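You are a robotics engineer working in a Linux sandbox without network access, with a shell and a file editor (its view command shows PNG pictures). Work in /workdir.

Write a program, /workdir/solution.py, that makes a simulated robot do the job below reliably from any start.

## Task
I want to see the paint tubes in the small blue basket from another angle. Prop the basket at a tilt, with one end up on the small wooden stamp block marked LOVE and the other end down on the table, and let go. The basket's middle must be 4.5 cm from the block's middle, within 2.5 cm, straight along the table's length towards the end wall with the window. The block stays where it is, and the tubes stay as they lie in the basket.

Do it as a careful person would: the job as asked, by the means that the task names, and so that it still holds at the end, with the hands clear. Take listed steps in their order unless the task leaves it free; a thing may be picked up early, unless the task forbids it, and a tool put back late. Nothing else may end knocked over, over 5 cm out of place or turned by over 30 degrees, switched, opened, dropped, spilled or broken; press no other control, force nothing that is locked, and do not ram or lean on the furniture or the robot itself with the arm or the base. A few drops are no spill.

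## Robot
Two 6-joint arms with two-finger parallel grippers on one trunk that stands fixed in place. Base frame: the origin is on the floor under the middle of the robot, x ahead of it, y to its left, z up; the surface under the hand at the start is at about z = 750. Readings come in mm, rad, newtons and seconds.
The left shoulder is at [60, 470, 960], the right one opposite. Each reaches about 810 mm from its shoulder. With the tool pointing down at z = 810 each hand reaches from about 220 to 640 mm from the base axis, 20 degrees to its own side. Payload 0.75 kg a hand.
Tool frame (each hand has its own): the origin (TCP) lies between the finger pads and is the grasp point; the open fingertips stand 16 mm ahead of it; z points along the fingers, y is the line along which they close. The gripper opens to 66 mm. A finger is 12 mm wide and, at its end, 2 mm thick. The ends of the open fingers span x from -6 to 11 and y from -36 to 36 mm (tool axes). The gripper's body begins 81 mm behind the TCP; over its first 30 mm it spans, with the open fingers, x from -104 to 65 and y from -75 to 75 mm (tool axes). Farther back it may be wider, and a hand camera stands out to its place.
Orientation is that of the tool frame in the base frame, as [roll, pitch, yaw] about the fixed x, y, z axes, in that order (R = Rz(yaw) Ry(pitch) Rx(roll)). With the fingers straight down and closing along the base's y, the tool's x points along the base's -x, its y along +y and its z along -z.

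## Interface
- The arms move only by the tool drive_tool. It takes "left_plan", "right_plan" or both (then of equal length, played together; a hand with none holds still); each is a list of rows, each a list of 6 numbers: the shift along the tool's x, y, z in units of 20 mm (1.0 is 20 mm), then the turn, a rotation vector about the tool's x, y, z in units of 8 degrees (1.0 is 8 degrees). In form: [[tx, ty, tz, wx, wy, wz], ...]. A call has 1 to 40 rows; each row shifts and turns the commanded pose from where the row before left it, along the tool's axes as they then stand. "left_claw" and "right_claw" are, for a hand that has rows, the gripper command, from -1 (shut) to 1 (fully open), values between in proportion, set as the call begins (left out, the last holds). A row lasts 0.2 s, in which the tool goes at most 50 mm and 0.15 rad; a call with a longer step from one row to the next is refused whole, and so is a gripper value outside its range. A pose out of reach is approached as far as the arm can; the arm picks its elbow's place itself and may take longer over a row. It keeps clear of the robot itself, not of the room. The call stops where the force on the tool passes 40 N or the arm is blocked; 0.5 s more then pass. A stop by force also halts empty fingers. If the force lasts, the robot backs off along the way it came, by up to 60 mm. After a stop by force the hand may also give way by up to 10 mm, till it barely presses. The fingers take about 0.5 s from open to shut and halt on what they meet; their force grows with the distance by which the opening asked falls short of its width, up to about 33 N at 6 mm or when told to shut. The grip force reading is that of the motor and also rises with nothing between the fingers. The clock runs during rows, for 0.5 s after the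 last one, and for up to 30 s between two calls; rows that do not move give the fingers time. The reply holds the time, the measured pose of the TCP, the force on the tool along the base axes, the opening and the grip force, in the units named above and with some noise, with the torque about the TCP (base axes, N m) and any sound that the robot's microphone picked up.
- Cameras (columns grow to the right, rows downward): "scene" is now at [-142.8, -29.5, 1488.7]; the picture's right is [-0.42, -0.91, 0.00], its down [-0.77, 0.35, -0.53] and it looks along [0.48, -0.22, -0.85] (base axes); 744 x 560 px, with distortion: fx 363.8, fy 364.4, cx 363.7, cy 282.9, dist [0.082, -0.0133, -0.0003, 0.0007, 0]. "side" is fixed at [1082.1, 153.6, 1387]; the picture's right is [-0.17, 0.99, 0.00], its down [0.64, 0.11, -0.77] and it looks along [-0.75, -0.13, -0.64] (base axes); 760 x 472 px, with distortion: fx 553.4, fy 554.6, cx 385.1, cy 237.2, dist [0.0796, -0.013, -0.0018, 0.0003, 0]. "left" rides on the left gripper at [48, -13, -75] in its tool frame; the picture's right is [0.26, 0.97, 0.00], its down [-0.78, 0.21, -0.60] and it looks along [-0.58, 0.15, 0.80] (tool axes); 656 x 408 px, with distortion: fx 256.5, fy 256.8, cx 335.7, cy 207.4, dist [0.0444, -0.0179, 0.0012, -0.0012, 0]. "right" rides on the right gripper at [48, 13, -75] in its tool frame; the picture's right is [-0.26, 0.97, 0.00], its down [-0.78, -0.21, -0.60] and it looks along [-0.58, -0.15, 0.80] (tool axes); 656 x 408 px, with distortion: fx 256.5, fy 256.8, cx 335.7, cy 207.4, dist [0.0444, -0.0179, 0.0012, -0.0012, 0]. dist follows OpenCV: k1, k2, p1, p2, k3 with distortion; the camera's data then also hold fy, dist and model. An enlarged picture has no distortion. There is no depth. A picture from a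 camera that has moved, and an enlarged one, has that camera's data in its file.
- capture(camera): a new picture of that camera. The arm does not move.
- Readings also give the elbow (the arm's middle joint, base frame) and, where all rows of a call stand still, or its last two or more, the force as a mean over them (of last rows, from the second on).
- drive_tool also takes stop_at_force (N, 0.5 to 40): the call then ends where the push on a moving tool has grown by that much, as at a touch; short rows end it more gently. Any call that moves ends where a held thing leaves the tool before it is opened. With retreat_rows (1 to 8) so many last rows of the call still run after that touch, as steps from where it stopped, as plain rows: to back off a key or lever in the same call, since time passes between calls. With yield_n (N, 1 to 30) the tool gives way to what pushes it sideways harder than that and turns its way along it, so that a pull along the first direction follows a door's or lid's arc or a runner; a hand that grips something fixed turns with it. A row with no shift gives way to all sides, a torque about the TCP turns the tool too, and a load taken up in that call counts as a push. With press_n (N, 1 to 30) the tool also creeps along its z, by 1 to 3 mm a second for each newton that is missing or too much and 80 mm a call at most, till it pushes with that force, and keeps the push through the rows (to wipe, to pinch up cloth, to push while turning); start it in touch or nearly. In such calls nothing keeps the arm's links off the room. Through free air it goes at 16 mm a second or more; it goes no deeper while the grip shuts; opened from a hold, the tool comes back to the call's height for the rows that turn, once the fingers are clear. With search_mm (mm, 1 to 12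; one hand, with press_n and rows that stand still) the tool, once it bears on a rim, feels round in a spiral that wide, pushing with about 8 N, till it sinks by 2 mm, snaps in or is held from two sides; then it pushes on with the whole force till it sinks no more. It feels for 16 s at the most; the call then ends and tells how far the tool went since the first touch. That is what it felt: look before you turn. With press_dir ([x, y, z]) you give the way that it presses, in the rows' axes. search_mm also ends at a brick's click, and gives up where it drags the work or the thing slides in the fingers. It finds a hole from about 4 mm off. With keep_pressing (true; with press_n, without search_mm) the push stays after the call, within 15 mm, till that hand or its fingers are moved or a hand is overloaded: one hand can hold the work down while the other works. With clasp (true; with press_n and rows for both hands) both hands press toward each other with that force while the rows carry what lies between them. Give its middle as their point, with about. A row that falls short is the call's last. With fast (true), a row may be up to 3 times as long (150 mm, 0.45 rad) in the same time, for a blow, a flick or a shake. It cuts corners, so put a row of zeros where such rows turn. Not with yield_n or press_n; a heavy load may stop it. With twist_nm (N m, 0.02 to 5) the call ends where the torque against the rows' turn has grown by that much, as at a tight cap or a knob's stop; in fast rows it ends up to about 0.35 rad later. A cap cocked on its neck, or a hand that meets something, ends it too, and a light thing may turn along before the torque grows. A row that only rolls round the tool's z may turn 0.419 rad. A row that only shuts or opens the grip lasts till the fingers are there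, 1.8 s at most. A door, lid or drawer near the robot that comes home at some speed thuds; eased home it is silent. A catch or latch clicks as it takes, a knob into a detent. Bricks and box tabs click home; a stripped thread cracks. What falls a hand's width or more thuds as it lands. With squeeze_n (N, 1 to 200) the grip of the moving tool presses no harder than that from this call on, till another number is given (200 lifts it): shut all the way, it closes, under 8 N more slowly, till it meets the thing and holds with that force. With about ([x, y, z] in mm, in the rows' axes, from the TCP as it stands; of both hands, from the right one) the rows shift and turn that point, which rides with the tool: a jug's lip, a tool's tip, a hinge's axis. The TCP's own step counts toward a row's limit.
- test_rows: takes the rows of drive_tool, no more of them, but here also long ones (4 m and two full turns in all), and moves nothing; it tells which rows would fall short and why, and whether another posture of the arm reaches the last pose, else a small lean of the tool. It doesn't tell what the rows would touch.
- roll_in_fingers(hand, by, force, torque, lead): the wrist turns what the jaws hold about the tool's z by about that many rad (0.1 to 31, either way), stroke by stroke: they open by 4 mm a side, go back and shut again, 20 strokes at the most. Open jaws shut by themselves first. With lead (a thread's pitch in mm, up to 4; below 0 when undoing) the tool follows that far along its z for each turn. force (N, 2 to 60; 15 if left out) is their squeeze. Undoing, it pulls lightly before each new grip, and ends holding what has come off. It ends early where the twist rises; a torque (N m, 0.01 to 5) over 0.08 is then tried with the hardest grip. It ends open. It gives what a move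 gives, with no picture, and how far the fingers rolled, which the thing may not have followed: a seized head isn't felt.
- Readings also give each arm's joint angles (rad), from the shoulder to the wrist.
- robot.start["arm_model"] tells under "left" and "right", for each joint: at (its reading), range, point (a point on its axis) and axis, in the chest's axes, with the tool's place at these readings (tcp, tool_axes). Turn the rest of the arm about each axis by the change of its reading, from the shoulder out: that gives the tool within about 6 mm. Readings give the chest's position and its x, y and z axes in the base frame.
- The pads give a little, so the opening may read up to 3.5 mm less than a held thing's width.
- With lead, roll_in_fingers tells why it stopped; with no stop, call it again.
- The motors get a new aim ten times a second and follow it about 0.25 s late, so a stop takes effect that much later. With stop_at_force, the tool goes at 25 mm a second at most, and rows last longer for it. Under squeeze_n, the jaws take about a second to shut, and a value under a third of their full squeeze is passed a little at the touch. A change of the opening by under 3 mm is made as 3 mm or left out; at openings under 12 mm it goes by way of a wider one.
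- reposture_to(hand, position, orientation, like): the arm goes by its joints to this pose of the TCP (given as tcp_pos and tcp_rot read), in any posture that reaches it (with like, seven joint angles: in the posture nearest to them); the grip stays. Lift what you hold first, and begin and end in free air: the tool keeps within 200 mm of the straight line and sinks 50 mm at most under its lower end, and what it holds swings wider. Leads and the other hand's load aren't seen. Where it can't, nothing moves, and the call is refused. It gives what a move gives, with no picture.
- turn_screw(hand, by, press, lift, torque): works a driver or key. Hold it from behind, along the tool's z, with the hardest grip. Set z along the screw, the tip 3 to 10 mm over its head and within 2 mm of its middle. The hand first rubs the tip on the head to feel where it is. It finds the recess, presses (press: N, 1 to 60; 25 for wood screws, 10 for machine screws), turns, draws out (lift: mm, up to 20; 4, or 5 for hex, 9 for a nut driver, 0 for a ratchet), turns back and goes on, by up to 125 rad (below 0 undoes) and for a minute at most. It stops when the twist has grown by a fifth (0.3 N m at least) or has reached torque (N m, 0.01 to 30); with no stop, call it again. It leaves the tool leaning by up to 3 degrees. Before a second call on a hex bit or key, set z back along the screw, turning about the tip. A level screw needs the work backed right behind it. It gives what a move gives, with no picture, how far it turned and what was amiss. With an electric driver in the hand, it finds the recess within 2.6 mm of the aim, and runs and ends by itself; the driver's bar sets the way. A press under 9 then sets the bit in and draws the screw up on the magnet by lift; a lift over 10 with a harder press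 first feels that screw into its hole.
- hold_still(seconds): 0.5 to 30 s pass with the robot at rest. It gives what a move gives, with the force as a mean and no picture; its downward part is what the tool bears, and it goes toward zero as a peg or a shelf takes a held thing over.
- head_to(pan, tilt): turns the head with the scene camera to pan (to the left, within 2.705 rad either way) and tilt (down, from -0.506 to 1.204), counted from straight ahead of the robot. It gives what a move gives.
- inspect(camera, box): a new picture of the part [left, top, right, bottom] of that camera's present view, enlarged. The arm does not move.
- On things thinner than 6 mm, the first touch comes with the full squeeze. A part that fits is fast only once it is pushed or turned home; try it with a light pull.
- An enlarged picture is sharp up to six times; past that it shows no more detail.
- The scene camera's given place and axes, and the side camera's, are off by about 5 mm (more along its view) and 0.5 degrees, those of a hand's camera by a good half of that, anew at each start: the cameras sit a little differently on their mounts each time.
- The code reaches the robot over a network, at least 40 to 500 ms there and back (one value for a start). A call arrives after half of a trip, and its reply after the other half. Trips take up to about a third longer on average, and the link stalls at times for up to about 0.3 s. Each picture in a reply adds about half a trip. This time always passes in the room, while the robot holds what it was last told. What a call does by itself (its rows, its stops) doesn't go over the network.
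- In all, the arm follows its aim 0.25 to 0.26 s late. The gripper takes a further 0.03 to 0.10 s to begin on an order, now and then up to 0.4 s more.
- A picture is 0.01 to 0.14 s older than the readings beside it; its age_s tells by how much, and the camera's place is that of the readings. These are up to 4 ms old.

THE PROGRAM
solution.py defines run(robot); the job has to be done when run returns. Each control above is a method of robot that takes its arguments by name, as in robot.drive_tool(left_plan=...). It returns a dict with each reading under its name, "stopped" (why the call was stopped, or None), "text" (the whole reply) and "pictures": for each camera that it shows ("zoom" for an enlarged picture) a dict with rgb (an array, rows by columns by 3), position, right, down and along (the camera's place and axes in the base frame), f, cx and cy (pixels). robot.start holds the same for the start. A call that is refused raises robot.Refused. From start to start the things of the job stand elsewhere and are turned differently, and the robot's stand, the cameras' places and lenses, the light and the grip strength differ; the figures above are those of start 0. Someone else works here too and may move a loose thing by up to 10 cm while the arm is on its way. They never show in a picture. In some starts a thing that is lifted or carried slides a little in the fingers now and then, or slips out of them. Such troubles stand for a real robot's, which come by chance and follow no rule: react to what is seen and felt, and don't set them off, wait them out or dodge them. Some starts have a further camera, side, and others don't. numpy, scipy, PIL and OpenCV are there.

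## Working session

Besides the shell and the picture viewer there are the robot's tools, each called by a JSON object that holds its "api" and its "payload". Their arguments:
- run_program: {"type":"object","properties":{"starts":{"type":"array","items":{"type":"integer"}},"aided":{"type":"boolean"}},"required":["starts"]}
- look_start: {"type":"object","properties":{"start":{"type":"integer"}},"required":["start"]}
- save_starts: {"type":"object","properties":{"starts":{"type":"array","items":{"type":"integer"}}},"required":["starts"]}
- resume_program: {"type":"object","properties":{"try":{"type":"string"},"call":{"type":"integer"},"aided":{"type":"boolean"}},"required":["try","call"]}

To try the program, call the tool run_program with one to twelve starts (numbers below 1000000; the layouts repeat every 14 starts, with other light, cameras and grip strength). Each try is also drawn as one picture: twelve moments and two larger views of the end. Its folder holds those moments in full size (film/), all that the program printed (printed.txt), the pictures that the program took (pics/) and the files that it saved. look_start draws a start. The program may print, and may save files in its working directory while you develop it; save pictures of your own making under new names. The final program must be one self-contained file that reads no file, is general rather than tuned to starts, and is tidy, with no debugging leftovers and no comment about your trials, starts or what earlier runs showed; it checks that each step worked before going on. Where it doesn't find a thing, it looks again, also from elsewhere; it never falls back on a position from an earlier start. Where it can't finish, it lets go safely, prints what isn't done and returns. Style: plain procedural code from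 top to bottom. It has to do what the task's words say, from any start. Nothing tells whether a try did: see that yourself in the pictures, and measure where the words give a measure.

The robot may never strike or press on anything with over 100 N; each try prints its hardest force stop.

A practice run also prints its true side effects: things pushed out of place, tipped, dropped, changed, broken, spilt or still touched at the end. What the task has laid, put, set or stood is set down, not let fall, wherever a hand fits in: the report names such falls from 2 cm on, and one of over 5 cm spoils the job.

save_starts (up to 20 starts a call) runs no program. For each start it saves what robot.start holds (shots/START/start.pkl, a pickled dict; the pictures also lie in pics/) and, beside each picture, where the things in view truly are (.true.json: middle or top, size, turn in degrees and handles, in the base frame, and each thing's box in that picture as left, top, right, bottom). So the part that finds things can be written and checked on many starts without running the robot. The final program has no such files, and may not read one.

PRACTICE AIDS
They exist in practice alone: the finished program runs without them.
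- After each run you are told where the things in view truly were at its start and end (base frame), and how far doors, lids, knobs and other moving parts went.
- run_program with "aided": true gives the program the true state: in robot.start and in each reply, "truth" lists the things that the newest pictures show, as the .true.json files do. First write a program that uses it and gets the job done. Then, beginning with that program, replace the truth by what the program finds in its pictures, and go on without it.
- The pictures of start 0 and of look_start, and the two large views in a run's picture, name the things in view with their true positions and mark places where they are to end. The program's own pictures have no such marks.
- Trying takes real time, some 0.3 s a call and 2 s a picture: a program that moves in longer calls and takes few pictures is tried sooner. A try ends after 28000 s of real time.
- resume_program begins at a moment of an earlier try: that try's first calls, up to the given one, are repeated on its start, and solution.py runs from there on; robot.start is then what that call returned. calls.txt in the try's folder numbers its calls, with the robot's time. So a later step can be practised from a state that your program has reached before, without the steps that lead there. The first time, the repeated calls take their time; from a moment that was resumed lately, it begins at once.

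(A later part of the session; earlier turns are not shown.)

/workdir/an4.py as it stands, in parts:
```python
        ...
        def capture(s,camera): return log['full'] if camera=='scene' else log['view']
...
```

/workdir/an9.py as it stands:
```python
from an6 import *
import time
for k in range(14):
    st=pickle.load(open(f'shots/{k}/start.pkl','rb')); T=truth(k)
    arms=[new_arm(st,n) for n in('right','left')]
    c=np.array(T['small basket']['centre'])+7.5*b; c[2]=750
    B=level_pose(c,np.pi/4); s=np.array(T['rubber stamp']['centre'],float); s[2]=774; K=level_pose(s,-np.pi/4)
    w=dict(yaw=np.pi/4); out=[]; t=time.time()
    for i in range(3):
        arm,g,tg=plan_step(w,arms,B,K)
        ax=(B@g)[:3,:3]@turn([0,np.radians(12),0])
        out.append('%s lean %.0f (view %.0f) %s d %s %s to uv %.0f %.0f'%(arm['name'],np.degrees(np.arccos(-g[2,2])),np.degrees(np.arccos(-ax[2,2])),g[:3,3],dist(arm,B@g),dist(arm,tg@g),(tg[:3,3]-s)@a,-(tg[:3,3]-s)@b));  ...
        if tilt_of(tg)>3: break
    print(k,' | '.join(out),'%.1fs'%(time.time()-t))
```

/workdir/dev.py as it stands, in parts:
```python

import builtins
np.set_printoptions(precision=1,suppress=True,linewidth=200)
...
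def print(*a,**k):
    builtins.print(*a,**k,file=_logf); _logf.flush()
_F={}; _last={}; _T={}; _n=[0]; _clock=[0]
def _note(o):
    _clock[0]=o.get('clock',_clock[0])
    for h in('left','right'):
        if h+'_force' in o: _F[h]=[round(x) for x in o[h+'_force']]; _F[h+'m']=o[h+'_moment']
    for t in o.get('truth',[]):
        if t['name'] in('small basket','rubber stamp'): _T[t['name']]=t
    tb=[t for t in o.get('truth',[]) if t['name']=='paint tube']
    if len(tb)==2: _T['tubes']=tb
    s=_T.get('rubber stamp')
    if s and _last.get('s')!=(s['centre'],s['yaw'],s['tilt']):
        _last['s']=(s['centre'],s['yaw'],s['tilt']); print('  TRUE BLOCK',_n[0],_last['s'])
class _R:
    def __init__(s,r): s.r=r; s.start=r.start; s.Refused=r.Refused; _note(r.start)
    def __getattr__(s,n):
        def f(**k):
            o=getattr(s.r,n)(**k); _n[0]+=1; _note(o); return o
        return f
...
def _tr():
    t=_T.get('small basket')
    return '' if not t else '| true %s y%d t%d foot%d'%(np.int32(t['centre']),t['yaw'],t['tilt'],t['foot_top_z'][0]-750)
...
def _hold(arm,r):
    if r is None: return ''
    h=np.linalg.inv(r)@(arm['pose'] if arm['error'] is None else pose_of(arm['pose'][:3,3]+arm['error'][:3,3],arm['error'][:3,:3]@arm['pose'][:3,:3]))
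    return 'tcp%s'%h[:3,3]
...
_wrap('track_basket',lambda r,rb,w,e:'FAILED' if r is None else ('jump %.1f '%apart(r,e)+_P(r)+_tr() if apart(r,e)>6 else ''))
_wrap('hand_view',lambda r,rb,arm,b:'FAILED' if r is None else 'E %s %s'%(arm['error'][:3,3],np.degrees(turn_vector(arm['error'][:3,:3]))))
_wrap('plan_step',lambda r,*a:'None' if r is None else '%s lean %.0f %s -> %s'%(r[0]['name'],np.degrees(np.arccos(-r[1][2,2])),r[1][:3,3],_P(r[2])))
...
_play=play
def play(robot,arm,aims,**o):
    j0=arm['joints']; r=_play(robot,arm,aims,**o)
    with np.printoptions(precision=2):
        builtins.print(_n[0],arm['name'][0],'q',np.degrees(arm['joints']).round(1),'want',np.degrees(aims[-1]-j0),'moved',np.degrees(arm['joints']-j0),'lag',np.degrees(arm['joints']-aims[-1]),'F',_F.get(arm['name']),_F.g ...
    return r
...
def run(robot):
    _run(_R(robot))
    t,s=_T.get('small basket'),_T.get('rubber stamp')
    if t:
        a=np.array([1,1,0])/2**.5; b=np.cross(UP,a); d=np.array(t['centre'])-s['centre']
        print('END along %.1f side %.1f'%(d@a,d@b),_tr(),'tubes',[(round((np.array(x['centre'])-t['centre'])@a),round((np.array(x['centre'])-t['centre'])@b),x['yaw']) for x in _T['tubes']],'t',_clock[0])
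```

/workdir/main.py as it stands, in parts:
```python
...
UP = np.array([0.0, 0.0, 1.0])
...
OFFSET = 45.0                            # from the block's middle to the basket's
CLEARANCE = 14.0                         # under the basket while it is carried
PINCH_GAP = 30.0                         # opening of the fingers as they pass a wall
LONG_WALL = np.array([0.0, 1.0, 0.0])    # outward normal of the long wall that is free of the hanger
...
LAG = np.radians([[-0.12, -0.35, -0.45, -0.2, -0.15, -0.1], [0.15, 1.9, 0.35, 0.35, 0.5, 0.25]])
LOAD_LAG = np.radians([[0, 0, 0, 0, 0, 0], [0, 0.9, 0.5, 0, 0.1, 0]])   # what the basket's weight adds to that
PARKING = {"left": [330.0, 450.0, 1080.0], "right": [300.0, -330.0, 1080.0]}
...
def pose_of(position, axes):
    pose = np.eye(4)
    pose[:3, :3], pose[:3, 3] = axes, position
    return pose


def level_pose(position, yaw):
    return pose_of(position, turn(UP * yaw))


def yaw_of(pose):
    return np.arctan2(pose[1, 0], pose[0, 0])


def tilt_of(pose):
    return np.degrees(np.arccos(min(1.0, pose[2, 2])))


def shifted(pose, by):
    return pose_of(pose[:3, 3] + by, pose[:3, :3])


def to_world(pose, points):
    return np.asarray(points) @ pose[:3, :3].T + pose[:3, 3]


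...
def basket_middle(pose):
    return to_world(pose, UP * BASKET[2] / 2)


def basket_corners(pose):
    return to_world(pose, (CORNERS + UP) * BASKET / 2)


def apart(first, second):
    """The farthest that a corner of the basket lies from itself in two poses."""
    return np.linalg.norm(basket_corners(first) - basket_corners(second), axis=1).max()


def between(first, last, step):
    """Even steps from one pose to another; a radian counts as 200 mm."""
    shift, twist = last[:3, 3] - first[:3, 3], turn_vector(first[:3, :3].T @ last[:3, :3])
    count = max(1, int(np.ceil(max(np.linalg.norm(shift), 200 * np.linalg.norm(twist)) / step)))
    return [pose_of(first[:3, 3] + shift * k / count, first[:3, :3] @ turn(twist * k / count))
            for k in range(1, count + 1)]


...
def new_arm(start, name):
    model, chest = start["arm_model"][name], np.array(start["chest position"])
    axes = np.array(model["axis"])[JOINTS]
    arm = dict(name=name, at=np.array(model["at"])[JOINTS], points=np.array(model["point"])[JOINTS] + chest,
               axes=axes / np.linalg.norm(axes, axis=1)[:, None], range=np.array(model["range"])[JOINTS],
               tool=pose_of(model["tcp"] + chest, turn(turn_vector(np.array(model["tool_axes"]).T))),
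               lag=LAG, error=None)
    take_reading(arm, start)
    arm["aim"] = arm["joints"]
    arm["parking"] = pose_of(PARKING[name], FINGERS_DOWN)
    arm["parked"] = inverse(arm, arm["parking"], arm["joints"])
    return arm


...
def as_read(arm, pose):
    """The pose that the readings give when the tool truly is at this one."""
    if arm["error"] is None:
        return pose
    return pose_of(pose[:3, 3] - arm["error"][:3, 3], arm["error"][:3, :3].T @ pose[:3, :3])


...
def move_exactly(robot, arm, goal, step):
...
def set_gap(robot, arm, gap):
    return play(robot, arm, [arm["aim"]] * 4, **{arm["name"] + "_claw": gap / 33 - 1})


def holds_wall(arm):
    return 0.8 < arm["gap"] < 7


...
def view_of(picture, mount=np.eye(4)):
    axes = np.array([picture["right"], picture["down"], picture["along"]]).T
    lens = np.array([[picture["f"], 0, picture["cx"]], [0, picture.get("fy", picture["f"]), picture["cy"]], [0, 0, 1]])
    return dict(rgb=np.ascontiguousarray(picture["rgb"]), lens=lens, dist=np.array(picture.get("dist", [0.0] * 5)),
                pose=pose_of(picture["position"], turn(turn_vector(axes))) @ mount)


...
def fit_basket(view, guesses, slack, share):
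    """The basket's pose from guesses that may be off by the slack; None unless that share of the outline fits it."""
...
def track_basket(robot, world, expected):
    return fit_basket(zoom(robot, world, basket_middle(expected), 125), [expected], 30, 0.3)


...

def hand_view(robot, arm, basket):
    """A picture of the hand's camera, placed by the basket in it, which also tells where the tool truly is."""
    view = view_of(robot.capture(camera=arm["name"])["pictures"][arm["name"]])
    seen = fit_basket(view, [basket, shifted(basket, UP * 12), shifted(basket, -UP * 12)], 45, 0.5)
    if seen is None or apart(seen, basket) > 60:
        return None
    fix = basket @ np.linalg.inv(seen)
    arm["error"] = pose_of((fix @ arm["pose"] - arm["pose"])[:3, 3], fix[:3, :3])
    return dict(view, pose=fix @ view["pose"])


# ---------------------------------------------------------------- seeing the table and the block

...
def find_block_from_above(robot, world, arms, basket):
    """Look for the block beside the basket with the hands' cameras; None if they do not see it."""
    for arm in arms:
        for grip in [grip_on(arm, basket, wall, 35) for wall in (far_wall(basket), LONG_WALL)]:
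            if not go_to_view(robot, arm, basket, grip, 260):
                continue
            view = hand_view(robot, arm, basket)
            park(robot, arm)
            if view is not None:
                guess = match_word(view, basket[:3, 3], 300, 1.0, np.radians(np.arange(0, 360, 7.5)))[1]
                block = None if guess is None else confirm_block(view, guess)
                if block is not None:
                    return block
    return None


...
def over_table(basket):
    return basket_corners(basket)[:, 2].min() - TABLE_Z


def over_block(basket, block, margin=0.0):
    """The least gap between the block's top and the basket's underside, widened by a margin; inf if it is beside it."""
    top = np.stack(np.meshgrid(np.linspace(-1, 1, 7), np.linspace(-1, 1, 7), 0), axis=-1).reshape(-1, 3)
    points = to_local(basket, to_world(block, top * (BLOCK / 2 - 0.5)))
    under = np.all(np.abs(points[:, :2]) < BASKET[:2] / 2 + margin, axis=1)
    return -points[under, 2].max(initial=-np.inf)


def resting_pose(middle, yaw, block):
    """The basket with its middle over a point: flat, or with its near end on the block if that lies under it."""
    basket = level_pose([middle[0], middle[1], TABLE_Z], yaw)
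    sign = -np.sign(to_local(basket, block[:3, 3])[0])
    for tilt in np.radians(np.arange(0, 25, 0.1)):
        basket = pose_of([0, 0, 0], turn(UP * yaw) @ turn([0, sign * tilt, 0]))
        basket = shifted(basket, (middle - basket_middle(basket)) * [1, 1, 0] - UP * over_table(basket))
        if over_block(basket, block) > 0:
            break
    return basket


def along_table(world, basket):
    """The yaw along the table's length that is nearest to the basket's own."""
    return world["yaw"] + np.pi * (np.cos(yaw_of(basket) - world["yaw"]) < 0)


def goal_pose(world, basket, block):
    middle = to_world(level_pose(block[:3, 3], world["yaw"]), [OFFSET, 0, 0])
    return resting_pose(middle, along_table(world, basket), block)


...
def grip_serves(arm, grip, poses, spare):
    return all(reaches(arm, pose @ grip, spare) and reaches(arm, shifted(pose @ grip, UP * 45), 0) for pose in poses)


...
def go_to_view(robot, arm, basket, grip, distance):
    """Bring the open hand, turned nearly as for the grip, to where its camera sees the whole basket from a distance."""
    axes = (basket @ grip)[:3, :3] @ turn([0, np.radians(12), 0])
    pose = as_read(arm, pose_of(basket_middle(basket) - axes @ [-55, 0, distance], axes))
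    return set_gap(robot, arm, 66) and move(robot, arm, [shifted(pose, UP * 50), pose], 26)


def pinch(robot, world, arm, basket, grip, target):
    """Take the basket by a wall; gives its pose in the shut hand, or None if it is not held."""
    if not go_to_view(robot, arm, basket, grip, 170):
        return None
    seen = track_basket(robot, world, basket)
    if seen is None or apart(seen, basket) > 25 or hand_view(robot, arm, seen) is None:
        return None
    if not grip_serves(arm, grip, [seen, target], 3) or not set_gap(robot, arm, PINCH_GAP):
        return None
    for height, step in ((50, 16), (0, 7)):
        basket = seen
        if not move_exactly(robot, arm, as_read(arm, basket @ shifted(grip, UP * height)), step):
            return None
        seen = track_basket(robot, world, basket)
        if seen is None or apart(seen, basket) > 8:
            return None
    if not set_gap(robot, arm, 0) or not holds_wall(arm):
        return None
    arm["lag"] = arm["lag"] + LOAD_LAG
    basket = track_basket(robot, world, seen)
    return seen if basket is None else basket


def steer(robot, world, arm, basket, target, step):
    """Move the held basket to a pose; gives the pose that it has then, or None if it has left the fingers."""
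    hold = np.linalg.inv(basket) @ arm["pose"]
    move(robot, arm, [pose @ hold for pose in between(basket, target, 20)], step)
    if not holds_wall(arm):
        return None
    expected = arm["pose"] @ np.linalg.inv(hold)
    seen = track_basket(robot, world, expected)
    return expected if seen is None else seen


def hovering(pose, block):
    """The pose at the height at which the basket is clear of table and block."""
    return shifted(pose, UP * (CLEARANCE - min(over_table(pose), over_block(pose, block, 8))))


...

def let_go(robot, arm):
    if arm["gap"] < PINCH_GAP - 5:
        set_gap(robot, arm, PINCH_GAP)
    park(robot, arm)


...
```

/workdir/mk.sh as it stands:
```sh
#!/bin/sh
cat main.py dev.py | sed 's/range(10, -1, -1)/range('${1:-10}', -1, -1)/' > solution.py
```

View /workdir/m.png

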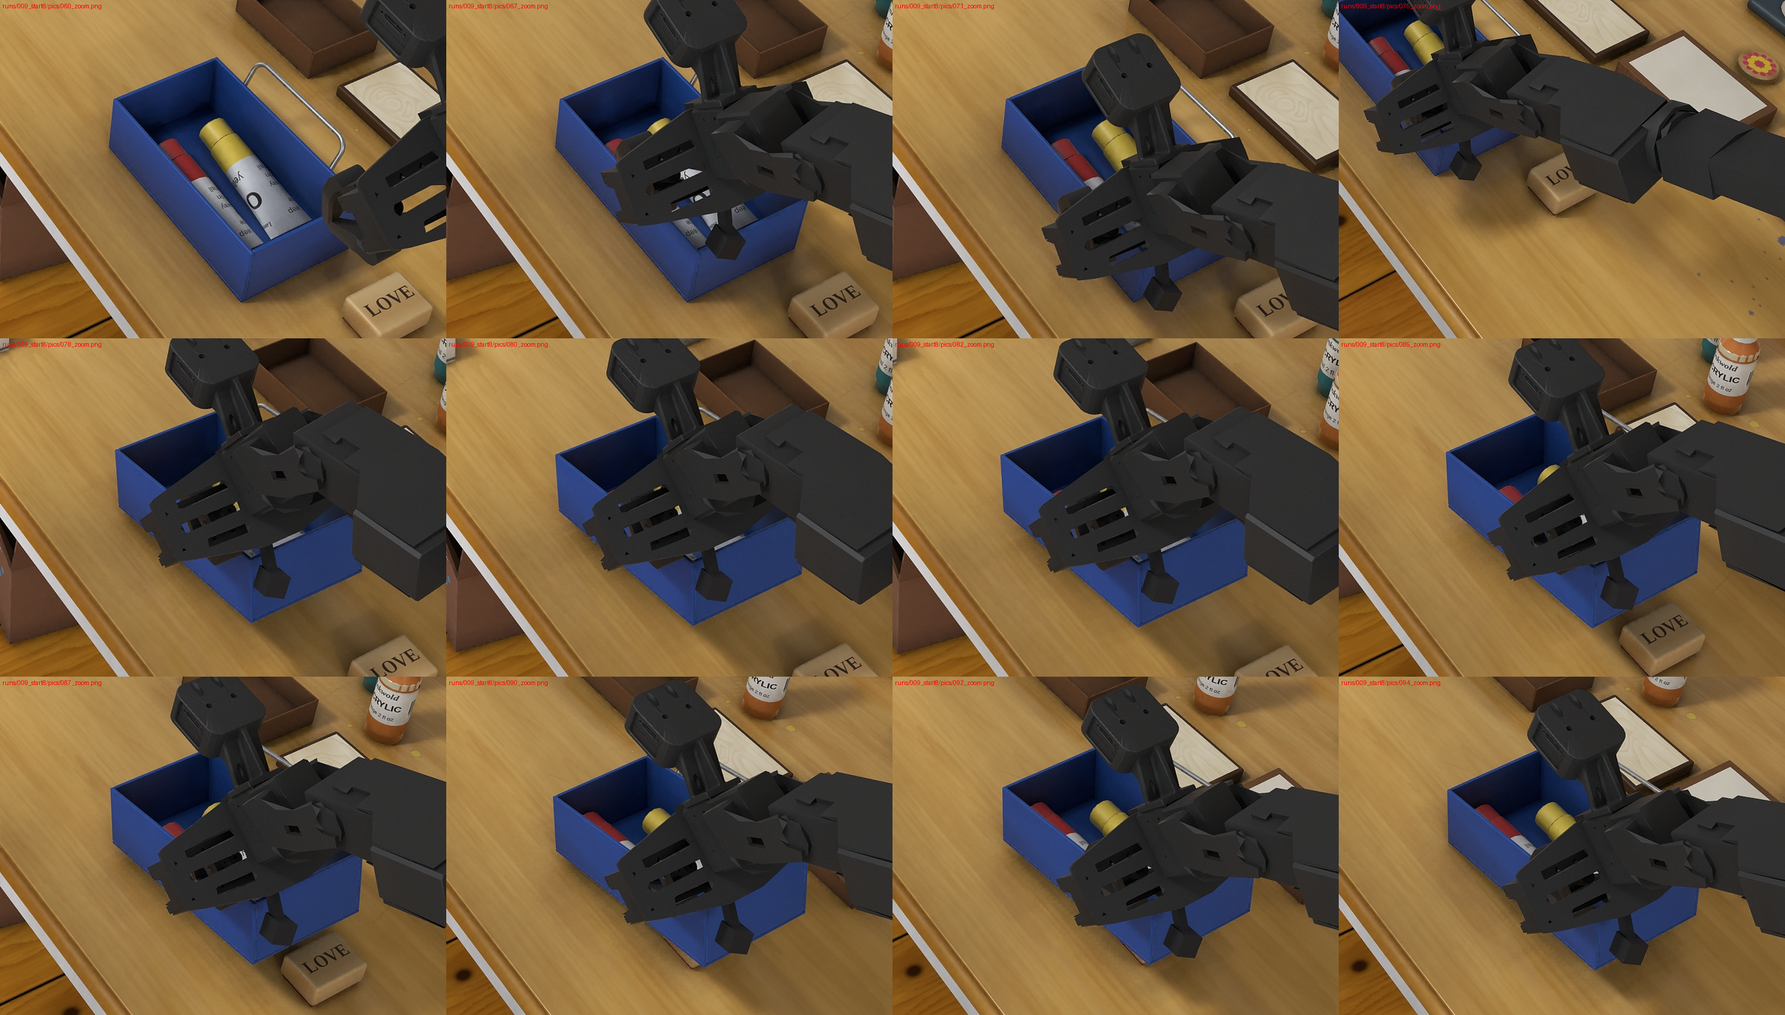

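```bash
cd /workdir; python3 - <<'E'
s=open('main.py').read()
def rep(a,b):
    global s
    assert s.count(a)==1,(s.count(a),a)
    s=s.replace(a,b)
def cut(a,b,new):
    global s
    i=s.index(a); j=s.index(b,i); s=s[:i]+new+s[j:]
rep("CLEARANCE = 14.0 ","CLEARANCE = 12.0 ")
rep("[0, 0.9, 0.5, 0, 0.1, 0]","[0, 0.7, 0.2, 0, 0.1, 0]")
rep("lag=LAG, error=None)","lag=LAG, error=np.eye(4))")
rep('''    if arm["error"] is None:
        return pose
''','')
cut("def hand_view(","# ---------------------------------------------------------------- seeing the table",'''def hand_view(robot, arm, basket, slack):
    """A picture of the hand's camera, placed by the basket in it, which also tells where the tool truly is."""
    view = view_of(robot.capture(camera=arm["name"])["pictures"][arm["name"]])
    tool = pose_of(arm["pose"][:3, 3] + arm["error"][:3, 3], arm["error"][:3, :3] @ arm["pose"][:3, :3])
    view["pose"] = tool @ np.linalg.inv(arm["pose"]) @ view["pose"]
    seen = fit_basket(view, [shifted(basket, UP * share * slack) for share in (0, 0.25, -0.25)], slack, 0.4)
    if seen is None or apart(seen, basket) > 1.3 * slack:
        return None
    fix = basket @ np.linalg.inv(seen)
    arm["error"] = pose_of((fix @ tool - arm["pose"])[:3, 3], fix[:3, :3] @ arm["error"][:3, :3])
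    return dict(view, pose=fix @ view["pose"])


''')
rep("view = hand_view(robot, arm, basket)","view = hand_view(robot, arm, basket, 45)")
rep('''def resting_pose(middle, yaw, block):
    """The basket with its middle over a point: flat, or with its near end on the block if that lies under it."""''','''def resting_pose(middle, yaw, block, steepest=25):
    """The basket with its middle over a point: flat, or tilted till its near end clears the block that lies under it."""''')
rep("np.arange(0, 25, 0.1)","np.arange(0, steepest + 0.05, 0.1)")
rep('''    middle = to_world(level_pose(block[:3, 3], world["yaw"]), [OFFSET, 0, 0])
    return resting_pose(middle, along_table(world, basket), block)
''','''    """Where the basket is to rest; its middle lies a little towards the hanger from that of its body."""
    yaw = along_table(world, basket)
    middle = to_world(level_pose(block[:3, 3], world["yaw"]), [OFFSET, 0, 0])
    return resting_pose(to_world(level_pose(middle, yaw), 4 * LONG_WALL), yaw, block)
''')
cut("def pinch(","def steer(",'''def pinch(robot, world, arm, basket, grip, target):
    """Take the basket by a wall; gives its pose in the shut hand, or None if it is not held."""
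    if not go_to_view(robot, arm, basket, grip, 170):
        return None
    seen = track_basket(robot, world, basket)
    if seen is None or apart(seen, basket) > 25 or hand_view(robot, arm, seen, 45) is None:
        return None
    if not grip_serves(arm, grip, [seen, target], 3):
        return None
    for height, step in ((50, 16), (30, 7), (0, 7)):
        basket = seen
        if not move_exactly(robot, arm, as_read(arm, basket @ shifted(grip, UP * height)), step):
            return None
        if height == 50:
            hand_view(robot, arm, basket, 15)
            set_gap(robot, arm, PINCH_GAP)
            continue
        seen = track_basket(robot, world, basket)
        if seen is None or apart(seen, basket) > 8:
            return None
    if not set_gap(robot, arm, 0) or not holds_wall(arm):
        return None
    arm["lag"] = arm["lag"] + LOAD_LAG
    basket = track_basket(robot, world, seen)
    return seen if basket is None else basket


''')
cut("def hovering(","def let_go(",'''def hovering(pose, block, clearance):
    """The pose at the height at which the basket is so far over table and block."""
    return shifted(pose, UP * (clearance - min(over_table(pose), over_block(pose, block, 8))))


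def carry(robot, world, arm, basket, target, block):
    """Bring the basket just over the target in short, watched legs. It tilts only there, so that no tube slides."""
    middle, yaw = basket_middle(target), yaw_of(target)
    lifted, above = (level_pose(point * [1, 1, 0], yaw) for point in (basket[:3, 3], middle))
    lifted[2, 3] = above[2, 3] = max(hovering(pose, block, CLEARANCE)[2, 3]
                                     for pose in [lifted] + between(lifted, above, 10))
    legs = [(pose, 7) for pose in [lifted] + between(lifted, above, 60)]
    if tilt_of(target) > 8:
        legs.append((hovering(resting_pose(middle, yaw, block, 8), block, 8), 4))
    legs.append((hovering(resting_pose(middle, yaw, block, 11.5), block, 4), 3))
    for leg, step in legs:
        for _ in range(5):
            basket = steer(robot, world, arm, basket, leg, step)
            if basket is None or apart(basket, leg) < 6.5:
                break
        if basket is None or apart(basket, leg) > 11:
            break
    return basket


def set_down(robot, world, arm, basket, block):
    """Lower the held basket where it is until the table, and the block if that is under it, bear it."""
    for press in (1, 1, 2, 3, 4):
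        rest = resting_pose(basket_middle(basket), yaw_of(basket), block)
        if np.abs(basket_corners(basket) - basket_corners(rest))[:, 2].max() < 2:
            return
        basket = steer(robot, world, arm, basket, shifted(rest, -UP * press), 2)
        if basket is None:
            return


''')
open('main.py','w').write(s)
d=open('dev.py').read()
d=d.replace("lambda r,rb,arm,b:'FAILED' if r is None else 'E","lambda r,rb,arm,b,sl:'FAILED' if r is None else 'E")
d=d.replace("(arm['pose'] if arm['error'] is None else pose_of(arm['pose'][:3,3]+arm['error'][:3,3],arm['error'][:3,:3]@arm['pose'][:3,:3]))","pose_of(arm['pose'][:3,3]+arm['error'][:3,3],arm['error'][:3,:3]@arm['pose'][:3,:3])")
d=d.replace("""    if len(tb)==2: _T['tubes']=tb
""","""    if len(tb)==2: _T['tubes']=tb
    B=[t for t in o.get('truth',[]) if t['name']=='small basket']
    for t in tb if B else []:
        y=np.radians(B[0]['yaw']+90); d=np.array(t['centre'])-B[0]['centre']; u,v=d[0]*np.cos(y)+d[1]*np.sin(y)+0.4*B[0]['tilt'],-d[0]*np.sin(y)+d[1]*np.cos(y)
        k='tube%d'%(v>7)
        if k not in _last or np.hypot(u-_last[k][0],v-_last[k][1])>4:
            if k in _last: print('  TUBE MOVED',_n[0],k,np.round(_last[k]),'->',np.round([u,v]),t['yaw'])
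            _last[k]=(u,v)
""")
d=d.replace("""    j0=arm['joints']; r=_play(robot,arm,aims,**o)
""","""    j0=arm['joints']; a0=arm['aim']; r=_play(robot,arm,aims,**o)
    _rec.append(dict(n=_n[0],name=arm['name'],j0=j0,a0=a0,aims=np.array(aims),j=arm['joints'],gap=arm['gap'],ok=r,F=_F.get(arm['name']),M=_F.get(arm['name']+'m'),pose=arm['pose'])); pickle.dump(_rec,open('moves.pkl','wb'))
""").replace("import builtins","import builtins,pickle\n_rec=[]")
d=d.replace("d@a,d@b),_tr(),'tubes',[(round((np.array(x['centre'])-t['centre'])@a),round((np.array(x['centre'])-t['centre'])@b),x['yaw']) for x in _T['tubes']],","d@a,d@b),_tr(),'tubes',[np.round(_last.get('tube%d'%i,0)) for i in(0,1)],")
open('dev.py','w').write(d)
E
./mk.sh 4; python3 an9.py | cut -c1-200 | head -3
```

```text
0 left lean 40 (view 28) [84.  0. 45.] d 554  515  to uv 125 -0 | right lean 30 (view 18) [-27.  48.  46.] d 527  497  to uv 39 -4 0.1s
1 left lean 35 (view 23) [84.  0. 41.] d 542  525  to uv 138 -56 | right lean 30 (view 18) [-27.  48.  46.] d 530  481  to uv 39 -4 0.1s
2 left lean 35 (view 23) [84.  0. 41.] d 544  545  to uv 125 -0 | right lean 25 (view 13) [-27.  48.  46.] d 522  494  to uv 39 -4 0.1s
```

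{"api": "run_program", "payload": {"starts": [8,4,11,3], "aided": true}}

```text
start 8: the program ran to its end; ended at 165 s after 115 calls; force stops 0; side effects: none; picture: runs/010_start8/film.png
truly, at the start (base frame, mm): small basket middle [682.0, 173.0, 789.0], turned -45.0 degrees; craft table top [467.0, -325.0, 750.0], turned -45.0 degrees; rubber stamp middle [485.0, -95.0, 762.0], turned -45.0 degrees; paint tube middle [661.0, 195.0, 767.0], turned -45.0 degrees; badge front middle [523.0, -283.0, 754.0], turned -135.0 degrees; gift box lid middle [619.0, -201.0, 760.0], turned -135.0 degrees; badge back middle [467.0, -339.0, 753.0], turned -135.0 degrees; paint tube middle [694.0, 162.0, 767.0], turned -45.0 degrees; badge front middle [566.0, -325.0, 754.0], turned -135.0 degrees; wooden plaque middle [693.0, -106.0, 756.0], turned -135.0 degrees; clip box middle [756.0, 304.0, 767.0], turned -45.0 degrees; badge back middle [509.0, -382.0, 753.0], turned -135.0 degrees
truly, at the end (base frame, mm): small basket middle [521.0, -66.0, 808.0], turned -46.0 degrees; craft table top [467.0, -325.0, 750.0], turned -45.0 degrees; plain card middle [410.0, -438.0, 750.0], turned -135.0 degrees; badge back middle [467.0, -339.0, 753.0], turned -135.0 degrees; gift tag middle [308.0, -513.0, 751.0], turned -135.0 degrees; badge back middle [509.0, -382.0, 753.0], turned -135.0 degrees; badge front middle [523.0, -283.0, 754.0], turned -135.0 degrees; badge front middle [566.0, -325.0, 754.0], turned -135.0 degrees; badge back middle [552.0, -424.0, 753.0], turned -135.0 degrees; gift tag middle [386.0, -590.0, 751.0], turned -135.0 degrees; rubber stamp middle [485.0, -95.0, 762.0], turned -45.0 degrees

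start 4: the program ran to its end; ended at 92 s after 79 calls; force stops 0; side effects: none; picture: runs/010_start4/film.png
truly, at the start (base frame, mm): small basket middle [637.0, 87.0, 789.0], turned -45.0 degrees; craft table top [467.0, -396.0, 750.0], turned -45.0 degrees; rubber stamp middle [487.0, -126.0, 762.0], turned -45.0 degrees; badge front middle [523.0, -353.0, 754.0], turned -135.0 degrees; paint tube middle [617.0, 109.0, 767.0], turned -45.0 degrees; badge back middle [467.0, -410.0, 753.0], turned -135.0 degrees; gift box lid middle [619.0, -272.0, 760.0], turned -135.0 degrees
truly, at the end (base frame, mm): small basket middle [525.0, -95.0, 807.0], turned -45.0 degrees; craft table top [467.0, -396.0, 750.0], turned -45.0 degrees; badge back middle [467.0, -410.0, 753.0], turned -135.0 degrees; plain card middle [410.0, -509.0, 750.0], turned -135.0 degrees; badge front middle [523.0, -353.0, 754.0], turned -135.0 degrees; badge back middle [509.0, -452.0, 753.0], turned -135.0 degrees; gift tag middle [308.0, -583.0, 751.0], turned -135.0 degrees; rubber stamp middle [487.0, -126.0, 762.0], turned -45.0 degrees; badge front middle [566.0, -396.0, 754.0], turned -135.0 degrees; badge back middle [552.0, -495.0, 753.0], turned -135.0 degrees

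start 11: the program ran to its end; ended at 96 s after 85 calls; force stops 0; side effects: none; picture: runs/010_start11/film.png
truly, at the start (base frame, mm): small basket middle [536.0, 62.0, 789.0], turned -45.0 degrees; craft table top [431.0, -361.0, 750.0], turned -45.0 degrees; rubber stamp middle [454.0, -148.0, 762.0], turned -45.0 degrees; badge front middle [488.0, -318.0, 754.0], turned -135.0 degrees; badge back middle [431.0, -375.0, 753.0], turned -135.0 degrees; gift box lid middle [583.0, -237.0, 760.0], turned -135.0 degrees; badge front middle [530.0, -361.0, 754.0], turned -135.0 degrees; badge back middle [474.0, -417.0, 753.0], turned -135.0 degrees; paint tube middle [515.0, 84.0, 767.0], turned -45.0 degrees; plain card middle [375.0, -474.0, 750.0], turned -135.0 degrees; paint tube middle [548.0, 52.0, 767.0], turned -45.0 degrees; wooden plaque middle [658.0, -141.0, 756.0], turned -135.0 degrees; wooden rosette middle [636.0, -297.0, 754.0], turned -135.0 degrees; badge front middle [573.0, -403.0, 754.0], turned -135.0 degrees
truly, at the end (base frame, mm): small basket middle [491.0, -117.0, 807.0], turned -45.0 degrees; craft table top [431.0, -361.0, 750.0], turned -45.0 degrees; badge back middle [431.0, -375.0, 753.0], turned -135.0 degrees; plain card middle [375.0, -474.0, 750.0], turned -135.0 degrees; badge front middle [488.0, -318.0, 754.0], turned -135.0 degrees; badge back middle [474.0, -417.0, 753.0], turned -135.0 degrees; gift tag middle [272.0, -548.0, 751.0], turned -135.0 degrees; rubber stamp middle [454.0, -148.0, 762.0], turned -45.0 degrees; badge front middle [530.0, -361.0, 754.0], turned -135.0 degrees; badge back middle [516.0, -460.0, 753.0], turned -135.0 degrees; paint tube middle [501.0, -130.0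, 785.0], turned -45.0 degrees; paint tube middle [467.0, -97.0, 785.0], turned -45.0 degrees; badge front middle [573.0, -403.0, 754.0], turned -135.0 degrees; gift box lid middle [583.0, -237.0, 760.0], turned -135.0 degrees; gift tag middle [350.0, -626.0, 751.0], turned -135.0 degrees

start 3: the program ran to its end; ended at 100 s after 77 calls; force stops 0; side effects: none; picture: runs/010_start3/film.png
truly, at the start (base frame, mm): small basket middle [597.0, 49.0, 789.0], turned -45.0 degrees; craft table top [537.0, -325.0, 750.0], turned -45.0 degrees; rubber stamp middle [470.0, -121.0, 762.0], turned -45.0 degrees; paint tube middle [576.0, 71.0, 767.0], turned -45.0 degrees; paint tube middle [609.0, 39.0, 767.0], turned -45.0 degrees; badge back middle [537.0, -339.0, 753.0], turned -135.0 degrees; badge front middle [594.0, -283.0, 754.0], turned -135.0 degrees; plain card middle [481.0, -438.0, 750.0], turned -135.0 degrees
truly, at the end (base frame, mm): small basket middle [506.0, -88.0, 807.0], turned -45.0 degrees; craft table top [537.0, -325.0, 750.0], turned -45.0 degrees; gift tag middle [378.0, -513.0, 751.0], turned -135.0 degrees; plain card middle [481.0, -438.0, 750.0], turned -135.0 degrees; badge back middle [537.0, -339.0, 753.0], turned -135.0 degrees; rubber stamp middle [470.0, -121.0, 762.0], turned -45.0 degrees; badge back middle [580.0, -382.0, 753.0], turned -135.0 degrees; paint tube middle [514.0, -103.0, 785.0], turned -44.0 degrees; badge front middle [594.0, -283.0, 754.0], turned -135.0 degrees
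```

```bash
cd /workdir; for k in 8 4 11 3; do echo == $k; cut -c1-140 runs/010_start$k/out.txt | sed 's/  */ /g; s/\[ /[/g' | grep -v find_block; done
```

```text
== 8
 TRUE BLOCK 0 ([485.0, -95.0, 762.0], -45.0, 0)
9 t13 find_basket [675.8 173.9 743.6] y44.9 p0.3 r0.1| true [682 173 789] y-45 t0 foot0
13 t13 plan_step left lean 40 [-83.5 0. 44.9] -> [564.6 21.6 750. ] y44.9 p-0.0 r0.0
17 t22 hand_view E [-3.2 2. -5. ] [1.4 1.9 -1.6]
20 t27 hand_view E [-4.5 7.2 -5.8] [0.9 1.9 -4. ]
28 t37 pinch [677.7 176.3 749.8] y45.9 p0.0 r-0.1 gap 2.4 tcp[-84. 1.9 43.7]| true [680 173 789] y-44 t0 foot0
32 t40 steer err[-2.7 1.9 -5.2] [-0.5 1.1 1.3] low 4.7 tcp[-84. 2.7 44.6]| true [677 175 796] y-44 t1 foot5
34 t42 steer err[0.6 2. -0.1] [-0.1 0. 0.1] low 11.8 tcp[-84.3 2.2 43.9]| true [680 174 801] y-45 t0 foot12
36 t46 steer err[-0.3 3.2 -1. ] [0.3 0.2 0.7] low 10.5 tcp[-85.7 1.3 45.8]| true [651 137 801] y-44 t0 foot11
38 t49 steer err[-0.2 2.7 -3.3] [0.4 -0.1 0.6] low 8.0 tcp[-87. 1.4 44.3]| true [623 98 798] y-44 t0 foot9
40 t53 steer err[-0.8 3. -2.4] [0.7 0.3 0.5] low 8.6 tcp[-88.7 1.5 43.7]| true [594 59 799] y-45 t1 foot9
42 t56 track_basket jump 7.2 [566.7 23.4 759. ] y44.6 p-0.7 r-3.0| true [567 21 799] y-45 t3 foot6
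42 t56 steer err[2.1 1.8 -3. ] [-1.6 -2.6 -0.3] low 5.4 tcp[-91.2 -0.4 47.6]| true [567 21 799] y-45 t3 foot6
44 t58 steer err[-0.6 -0.7 2.1] [0.2 0. -0. ] low 13.9 tcp[-91.3 0.1 45.8]| true [566 17 804] y-45 t0 foot14
46 t60 steer err[0.1 1.5 -0.4] [0.2 -0.1 -0.2] low 3.3 tcp[-90.9 0. 46.4]| true [567 19 794] y-45 t0 foot4
48 t62 steer err[-0.2 0.1 0.5] [0.1 -0.1 -0.1] low -0.8 tcp[-91. -0.6 46.8]| true [567 19 789] y-45 t0 foot0
53 t73 find_basket [564.2 22.9 749.4] y44.6 p-0.1 r-0.1| true [567 19 789] y-45 t0 foot0
55 t73 plan_step right lean 40 [-27. 48.4 45.8] -> [511.7 -65.9 769.1] y44.9 p13.0 r0.0
59 t81 hand_view E [-0.4 4.6 2.3] [0.5 -3. 1.7]
64 t89 hand_view E [-1. 10.3 3.8] [-0.1 -2.6 1. ]
73 t100 pinch [567.2 21.2 748.9] y45.2 p-0.1 r-0.1 gap 2.2 tcp[-27.2 49.9 46.2]| true [569 17 789] y-45 t0 foot0
77 t104 steer err[-1.7 0.4 0.3] [1. 1.1 -0.4] low 34.9 tcp[-26.9 50. 45.9]| true [568 17 826] y-45 t2 foot35
 TUBE MOVED 78 tube0 [1. -16.] -> [7. -20.] -44.0
The right arm stopped: stopped in row 11 (right hand): the held thing left the tool; the commanded pose is now the measured one
78 t108 steer LOST
83 t116 find_basket [537.4 -14.7 761.7] y48.3 p8.5 r0.0| true [544 -14 801] y-42 t9 foot0
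83 t116 plan_step right lean 35 [-27. 48.4 45.8] -> [511.7 -65.9 769.1] y44.9 p13.0 r0.0
87 t124 hand_view E [2.3 2.7 0.5] [0.4 -2.8 1.3]
91 t130 hand_view E [0.7 0.9 1.7] [1.8 -2.9 2.5]
 TUBE MOVED 97 tube1 [1. 30.] -> [5. 29.] -43.0
98 t140 pinch [534.3 -12.9 761.9] y47.2 p8.4 r-0.4 gap 2.2 tcp[-27. 44.7 43.6]| true [540 -12 802] y-43 t9 foot0
102 t143 steer err[-0.6 3. 4.2] [0.7 0.4 0.4] low 39.2 tcp[-26.4 43.1 42.7]| true [536 -14 830] y-45 t1 foot40
104 t147 steer err[-0.1 0.6 3.9] [0.5 -0.1 0.3] low 39.1 tcp[-25.9 42.5 42.2]| true [518 -65 829] y-45 t1 foot40
106 t150 steer err[-0.1 -2.1 -4.9] [0.1 0.3 -0.8] low 11.4 tcp[-26.2 44. 44. ]| true [520 -66 813] y-46 t8 foot12
108 t152 steer err[2.5 -1.8 -1.5] [-0.2 -0.2 -0.5] low 4.8 tcp[-27.2 44.8 43.5]| true [522 -65 812] y-46 t12 foot6
110 t155 steer err[-1.5 -0.9 0.7] [0. 0.3 -0.2] low -0.9 tcp[-27. 45.3 43.6]| true [521 -66 808] y-46 t13 foot0
115 t164 find_basket [512.4 -69.1 768.3] y44.2 p13.2 r-0.1| true [521 -66 808] y-46 t13 foot0
The basket is propped on the block.
END along 46.0 side -4.9 | true [521 -66 808] y-46 t13 foot0 tubes [array([7., -20.]), array([5., 29.])] t 164.1
== 4
 TRUE BLOCK 0 ([487.0, -126.0, 762.0], -45.0, 0)
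4 t6 find_basket [635.4 84.3 732.4] y45.1 p0.4 r-0.1| true [637 87 789] y-45 t0 foot0
8 t6 plan_step left lean 50 [83.5 0. 53.6] -> [573. -14.3 750. ] y45.0 p-0.0 r0.0
12 t14 hand_view E [4. -3.9 1.7] [1.4 -2.6 -0.1]
15 t18 hand_view FAILED
22 t25 pinch [639.9 88.6 749.4] y45.1 p-0.1 r0.0 gap 2.2 tcp[83.5 0.2 51.7]| true [638 87 789] y-45 t0 foot0
26 t27 steer err[-3.4 2.2 -9.8] [1.2 0.2 -0.2] low 0.4 tcp[85. 0.1 51.8]| true [635 88 791] y-45 t1 foot0
28 t29 steer err[-0.1 0.9 -0.1] [0.5 -0.3 -0.3] low 11.0 tcp[84.4 -0.3 52.3]| true [638 87 801] y-45 t1 foot11
30 t31 steer err[-2.7 -1.4 -1. ] [0.3 -0.3 -0.4] low 10.4 tcp[85.8 -0. 52.1]| true [613 51 800] y-45 t0 foot10
32 t33 steer err[0.3 -0.2 -0.4] [0. -0.4 -0.3] low 10.9 tcp[86.3 -0.2 51. ]| true [594 18 800] y-45 t0 foot10
34 t36 steer err[-0.8 -0. 0.7] [-0.2 0. -0.2] low 12.4 tcp[86.8 0.4 50.3]| true [571 -15 801] y-45 t0 foot12
36 t38 steer err[0. -1. 0.8] [0. 0.2 -0. ] low 4.5 tcp[86.3 0.2 51.5]| true [572 -16 794] y-45 t0 foot4
38 t39 steer err[1.6 -0.6 2. ] [-0.4 -0.5 0.1] low 0.4 tcp[85.9 -0.1 50.9]| true [574 -17 790] y-45 t0 foot0
43 t49 find_basket [574.6 -15.8 750.3] y45.1 p-0.0 r-0.1| true [574 -17 789] y-45 t0 foot0
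45 t49 plan_step right lean 35 [-27. 48.4 45.8] -> [518.6 -100.2 769.1] y45.0 p13.0 r0.0
49 t55 hand_view E [4.4 -3.3 0.5] [-0. -0.5 0.6]
51 t58 hand_view E [3.1 -0.5 0.6] [-0.6 -0.6 -0.1]
60 t67 pinch [577. -17.4 750.3] y45.4 p0.0 r-0.2 gap 2.2 tcp[-27. 50.9 45.3]| true [576 -19 789] y-45 t0 foot0
64 t70 steer err[-1.3 -1.1 -2.8] [0.2 0.9 0.1] low 31.8 tcp[-27.2 51.5 45. ]| true [575 -20 822] y-45 t1 foot31
66 t73 steer err[-0.8 1.5 3.1] [0.7 0. 0. ] low 38.0 tcp[-27.2 51.2 44.8]| true [548 -56 827] y-45 t1 foot37
68 t76 steer err[-0. 0.5 2.5] [0.2 0.1 -0. ] low 38.2 tcp[-27.1 50.7 44.4]| true [523 -96 826] y-45 t0 foot37
70 t79 steer err[-2.3 -1.9 -4.1] [-0.2 0.3 -0.3] low 12.1 tcp[-26.7 51. 45.7]| true [522 -97 812] y-45 t8 foot11
72 t81 steer err[0.7 -0.6 -0. ] [-0.2 -0.1 0.1] low 6.1 tcp[-27.2 52.2 45.3]| true [524 -95 811] y-45 t12 foot6
74 t82 steer err[0.2 0.3 1. ] [-0. -0.2 -0. ] low 0.1 tcp[-27.4 52.1 45.7]| true [524 -95 807] y-45 t13 foot0
79 t91 find_basket [519.4 -100.3 769.2] y44.9 p12.9 r-0.1| true [525 -95 807] y-45 t13 foot0
The basket is propped on the block.
END along 48.8 side -4.9 | true [525 -95 807] y-45 t13 foot0 tubes [array([1., -16.]), array([1., 30.])] t 91.3
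== 11
 TRUE BLOCK 0 ([454.0, -148.0, 762.0], -45.0, 0)
4 t7 find_basket [531.3 64.5 737.6] y45.0 p0.1 r0.3| true [536 62 789] y-45 t0 foot0
8 t7 plan_step right lean 45 [-27. 48.4 45.8] -> [482.1 -123.2 769.1] y45.0 p13.0 r0.0
12 t14 hand_view E [6.7 -10.5 -6.3] [-0.8 2.2 -2. ]
14 t17 hand_view E [9.8 -8.6 -7.1] [-1. 1.9 -2.2]
21 t24 pinch [535.4 62.7 749.9] y45.2 p-0.0 r-0.1 gap 2.3 tcp[-27.6 49.4 45. ]| true [537 62 789] y-45 t0 foot0
25 t27 steer err[-2. -1.2 -6.9] [0.5 1.7 -0.2] low 26.5 tcp[-28.1 49.3 44.8]| true [536 60 818] y-45 t2 foot27
27 t29 steer err[0.4 0.5 -1.6] [0.3 0.2 0. ] low 33.9 tcp[-27.7 49.6 45.8]| true [537 62 824] y-45 t0 foot34
29 t32 steer err[0.8 -0.5 2.2] [0.6 -0.1 -0.1] low 37.1 tcp[-27.8 51. 45.7]| true [525 15 827] y-45 t1 foot37
31 t35 steer err[1.7 -1. 4.9] [0.5 -0.8 -0.4] low 39.3 tcp[-28.4 52.5 43.6]| true [514 -30 829] y-45 t1 foot39
33 t36 steer err[-3.2 -0.7 -3.7] [-0. 0.5 0.3] low 31.5 tcp[-27.7 51.9 44.6]| true [510 -29 821] y-45 t1 foot31
35 t39 track_basket jump 12.4 [506.1 -71.4 796.1] y44.6 p-1.7 r-0.7| true [507 -72 835] y-45 t2 foot43
35 t39 steer err[7.3 2. 10.1] [0.7 -1.7 -0.4] low 43.0 tcp[-32.3 56.1 40.5]| true [507 -72 835] y-45 t2 foot43
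37 t41 steer err[-1.2 -5.6 -1.7] [-0.3 -0.1 -0.5] low 34.0 tcp[-31.3 56. 40.8]| true [500 -79 823] y-46 t0 foot33
39 t42 steer err[0.2 -4. -1.3] [-0.8 -0.4 0.1] low 33.6 tcp[-30.2 55.6 41.4]| true [501 -77 823] y-45 t1 foot33
40 t42 steer err[12.3 41.8 -1.5] [-0.8 -0.5 0.3] low 33.3 tcp[-30.2 55.3 41.7]| true [501 -77 823] y-45 t1 foot33
41 t42 steer err[12.3 41.9 -1.4] [-0.8 -0.5 0.3] low 33.4 tcp[-30.2 55.2 41.6]| true [501 -77 823] y-45 t1 foot33
42 t42 steer err[12.4 41.9 -1.5] [-0.8 -0.5 0.3] low 33.4 tcp[-30.3 55.3 41.7]| true [501 -77 823] y-45 t1 foot33
43 t42 steer err[12.4 42. -1.5] [-0.8 -0.5 0.3] low 33.4 tcp[-30.4 55.3 41.7]| true [501 -77 823] y-45 t1 foot33
44 t42 steer err[12.5 42. -1.5] [-0.8 -0.5 0.3] low 33.4 tcp[-30.4 55.3 41.7]| true [501 -77 823] y-45 t1 foot33
46 t48 track_basket jump 15.3 [487. -70.4 765.5] y48.1 p10.5 r-0.0| true [494 -65 804] y-42 t10 foot0
46 t48 steer err[-8.6 9.3 2.6] [-0.8 0.7 2.8] low 0.1 tcp[-25.2 46.2 44.9]| true [494 -65 804] y-42 t10 foot0
48 t50 steer err[4. -0.2 1.2] [-0. -0.4 0.4] low 0.3 tcp[-25.2 46.9 44.6]| true [498 -66 802] y-41 t9 foot0
53 t58 find_basket [491.7 -70.1 763.4] y48.5 p9.1 r0.0| true [498 -66 802] y-42 t9 foot0
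53 t58 plan_step right lean 25 [-27. 48.4 45.8] -> [482.1 -123.2 769.1] y45.0 p13.0 r0.0
57 t63 hand_view E [5.2 -12.7 -1.3] [-1. 2.1 -1.9]
59 t66 hand_view E [6.1 -15.5 -4.2] [0.4 2.1 -0.6]
68 t76 pinch [489.5 -69.2 763.8] y47.1 p9.0 r-0.1 gap 2.3 tcp[-27.2 45.7 47.5]| true [496 -65 802] y-43 t9 foot1
72 t78 steer err[0.6 -0.4 2.3] [0.2 0.1 -0.3] low 37.9 tcp[-27.8 45.9 48.7]| true [492 -70 827] y-45 t0 foot38
74 t81 steer err[-1.5 1.1 1.8] [0.8 0.4 -0.3] low 36.6 tcp[-27.3 44.9 49.3]| true [487 -118 826] y-45 t1 foot36
76 t84 steer err[2.1 -2.8 -0.3] [-0.2 -0.5 0. ] low 16.3 tcp[-27. 45.3 47.7]| true [491 -120 817] y-45 t8 foot16
78 t86 steer err[1.1 -1.2 1.1] [-0.1 -0.1 -0.1] low 7.5 tcp[-26.7 45.6 47. ]| true [491 -118 813] y-45 t12 foot7
80 t88 steer err[-0. 1.3 1. ] [0.1 -0.2 0.4] low 0.2 tcp[-26. 45.6 47.4]| true [491 -117 807] y-45 t13 foot0
85 t96 find_basket [483.7 -122.9 768.5] y45.3 p12.8 r0.1| true [491 -117 807] y-45 t13 foot0
The basket is propped on the block.
END along 48.1 side -4.2 | true [491 -117 807] y-45 t13 foot0 tubes [array([1., -16.]), array([1., 30.])] t 95.7
== 3
 TRUE BLOCK 0 ([470.0, -121.0, 762.0], -45.0, 0)
4 t7 find_basket [588. 61. 750.3] y45.6 p0.3 r-0.0| true [597 49 789] y-45 t0 foot0
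8 t7 plan_step left lean 45 [83.5 0. 49.4] -> [553.9 -1.1 750. ] y45.6 p-0.0 r0.0
12 t15 hand_view E [-2.5 6.3 -3.5] [-1.4 1. 3.9]
14 t19 hand_view FAILED
21 t28 pinch [592.5 65.7 749.7] y45.6 p-0.1 r0.1 gap 2.2 tcp[82.2 1. 47.5]| true [598 51 789] y-45 t0 foot0
25 t30 steer err[-2.7 2.7 -4.2] [0.8 0.3 -0.8] low 6.6 tcp[82.2 0.6 48.1]| true [596 53 797] y-46 t1 foot6
27 t32 steer err[-0.3 1.1 -2. ] [0.3 -0.2 -0.5] low 9.4 tcp[82.1 0.8 47.6]| true [598 52 799] y-46 t0 foot9
29 t34 steer err[-0.1 -0.6 1.4] [-0.2 -0.1 -0.2] low 13.1 tcp[81.9 1.1 47.5]| true [579 17 802] y-45 t0 foot13
31 t37 steer err[2.3 -1.4 -1.5] [0.1 0. 0.3] low 10.4 tcp[82.5 2.1 46.5]| true [562 -17 799] y-45 t0 foot10
33 t39 steer err[-0.8 0.6 -2.7] [0.7 -0.6 -0.7] low -0.1 tcp[82.3 1.8 48. ]| true [558 -15 790] y-46 t1 foot0
35 t41 steer err[0.7 0.4 1.2] [-0.1 -0.2 -0.2] low -0.0 tcp[82. 1.6 47.5]| true [559 -14 789] y-46 t0 foot0
40 t51 find_basket [553.5 -0.5 750.1] y44.6 p-0.0 r-0.0| true [559 -15 789] y-46 t0 foot0
42 t51 plan_step right lean 35 [-27. 48.4 45.8] -> [495.2 -82.8 769.3] y45.6 p13.1 r0.0
46 t58 hand_view E [2.1 7.4 1. ] [0.7 0.6 0.7]
49 t63 hand_view E [1.6 5.1 0.7] [1.1 0.3 1.2]
56 t71 pinch [552.6 -0.1 750.3] y44.2 p-0.0 r-0.1 gap 2.2 tcp[-27.4 46.8 45.6]| true [559 -14 789] y-46 t0 foot0
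60 t74 steer err[-2.7 -2.5 -5.3] [-0.2 0.9 -0.5] low 29.2 tcp[-27.5 46.8 45.6]| true [556 -17 819] y-46 t1 foot29
62 t76 steer err[0.8 -2.2 -1.4] [-0.2 -0. -0.1] low 34.3 tcp[-27.7 46.3 45.4]| true [559 -16 823] y-45 t0 foot34
64 t79 steer err[2. 0.3 2.3] [0.4 -0. -0.4] low 37.7 tcp[-27.1 47.6 46.3]| true [534 -53 827] y-46 t0 foot37
66 t82 steer err[1.3 1.3 5.3] [0.3 -0.4 -0.2] low 40.5 tcp[-27.1 48. 45.6]| true [506 -91 830] y-45 t1 foot40
68 t85 steer err[-1.1 -0.3 -1.3] [0.2 0.5 0.1] low 14.8 tcp[-26.9 47.8 46.7]| true [505 -91 816] y-45 t8 foot14
70 t87 steer err[-0.5 1.4 0. ] [-0.1 0.3 0.2] low 6.2 tcp[-27.5 47.7 46.2]| true [506 -88 812] y-45 t12 foot6
72 t89 steer err[-0. 0.4 0.9] [0.2 -0.1 0. ] low 0.2 tcp[-27.3 47. 45.7]| true [506 -88 807] y-45 t13 foot0
77 t99 find_basket [495. -81. 768.9] y45.8 p12.8 r-0.0| true [506 -88 807] y-45 t13 foot0
The basket is propped on the block.
END along 48.8 side -2.1 | true [506 -88 807] y-45 t13 foot0 tubes [array([1., -16.]), array([1., 30.])] t 99.1
```

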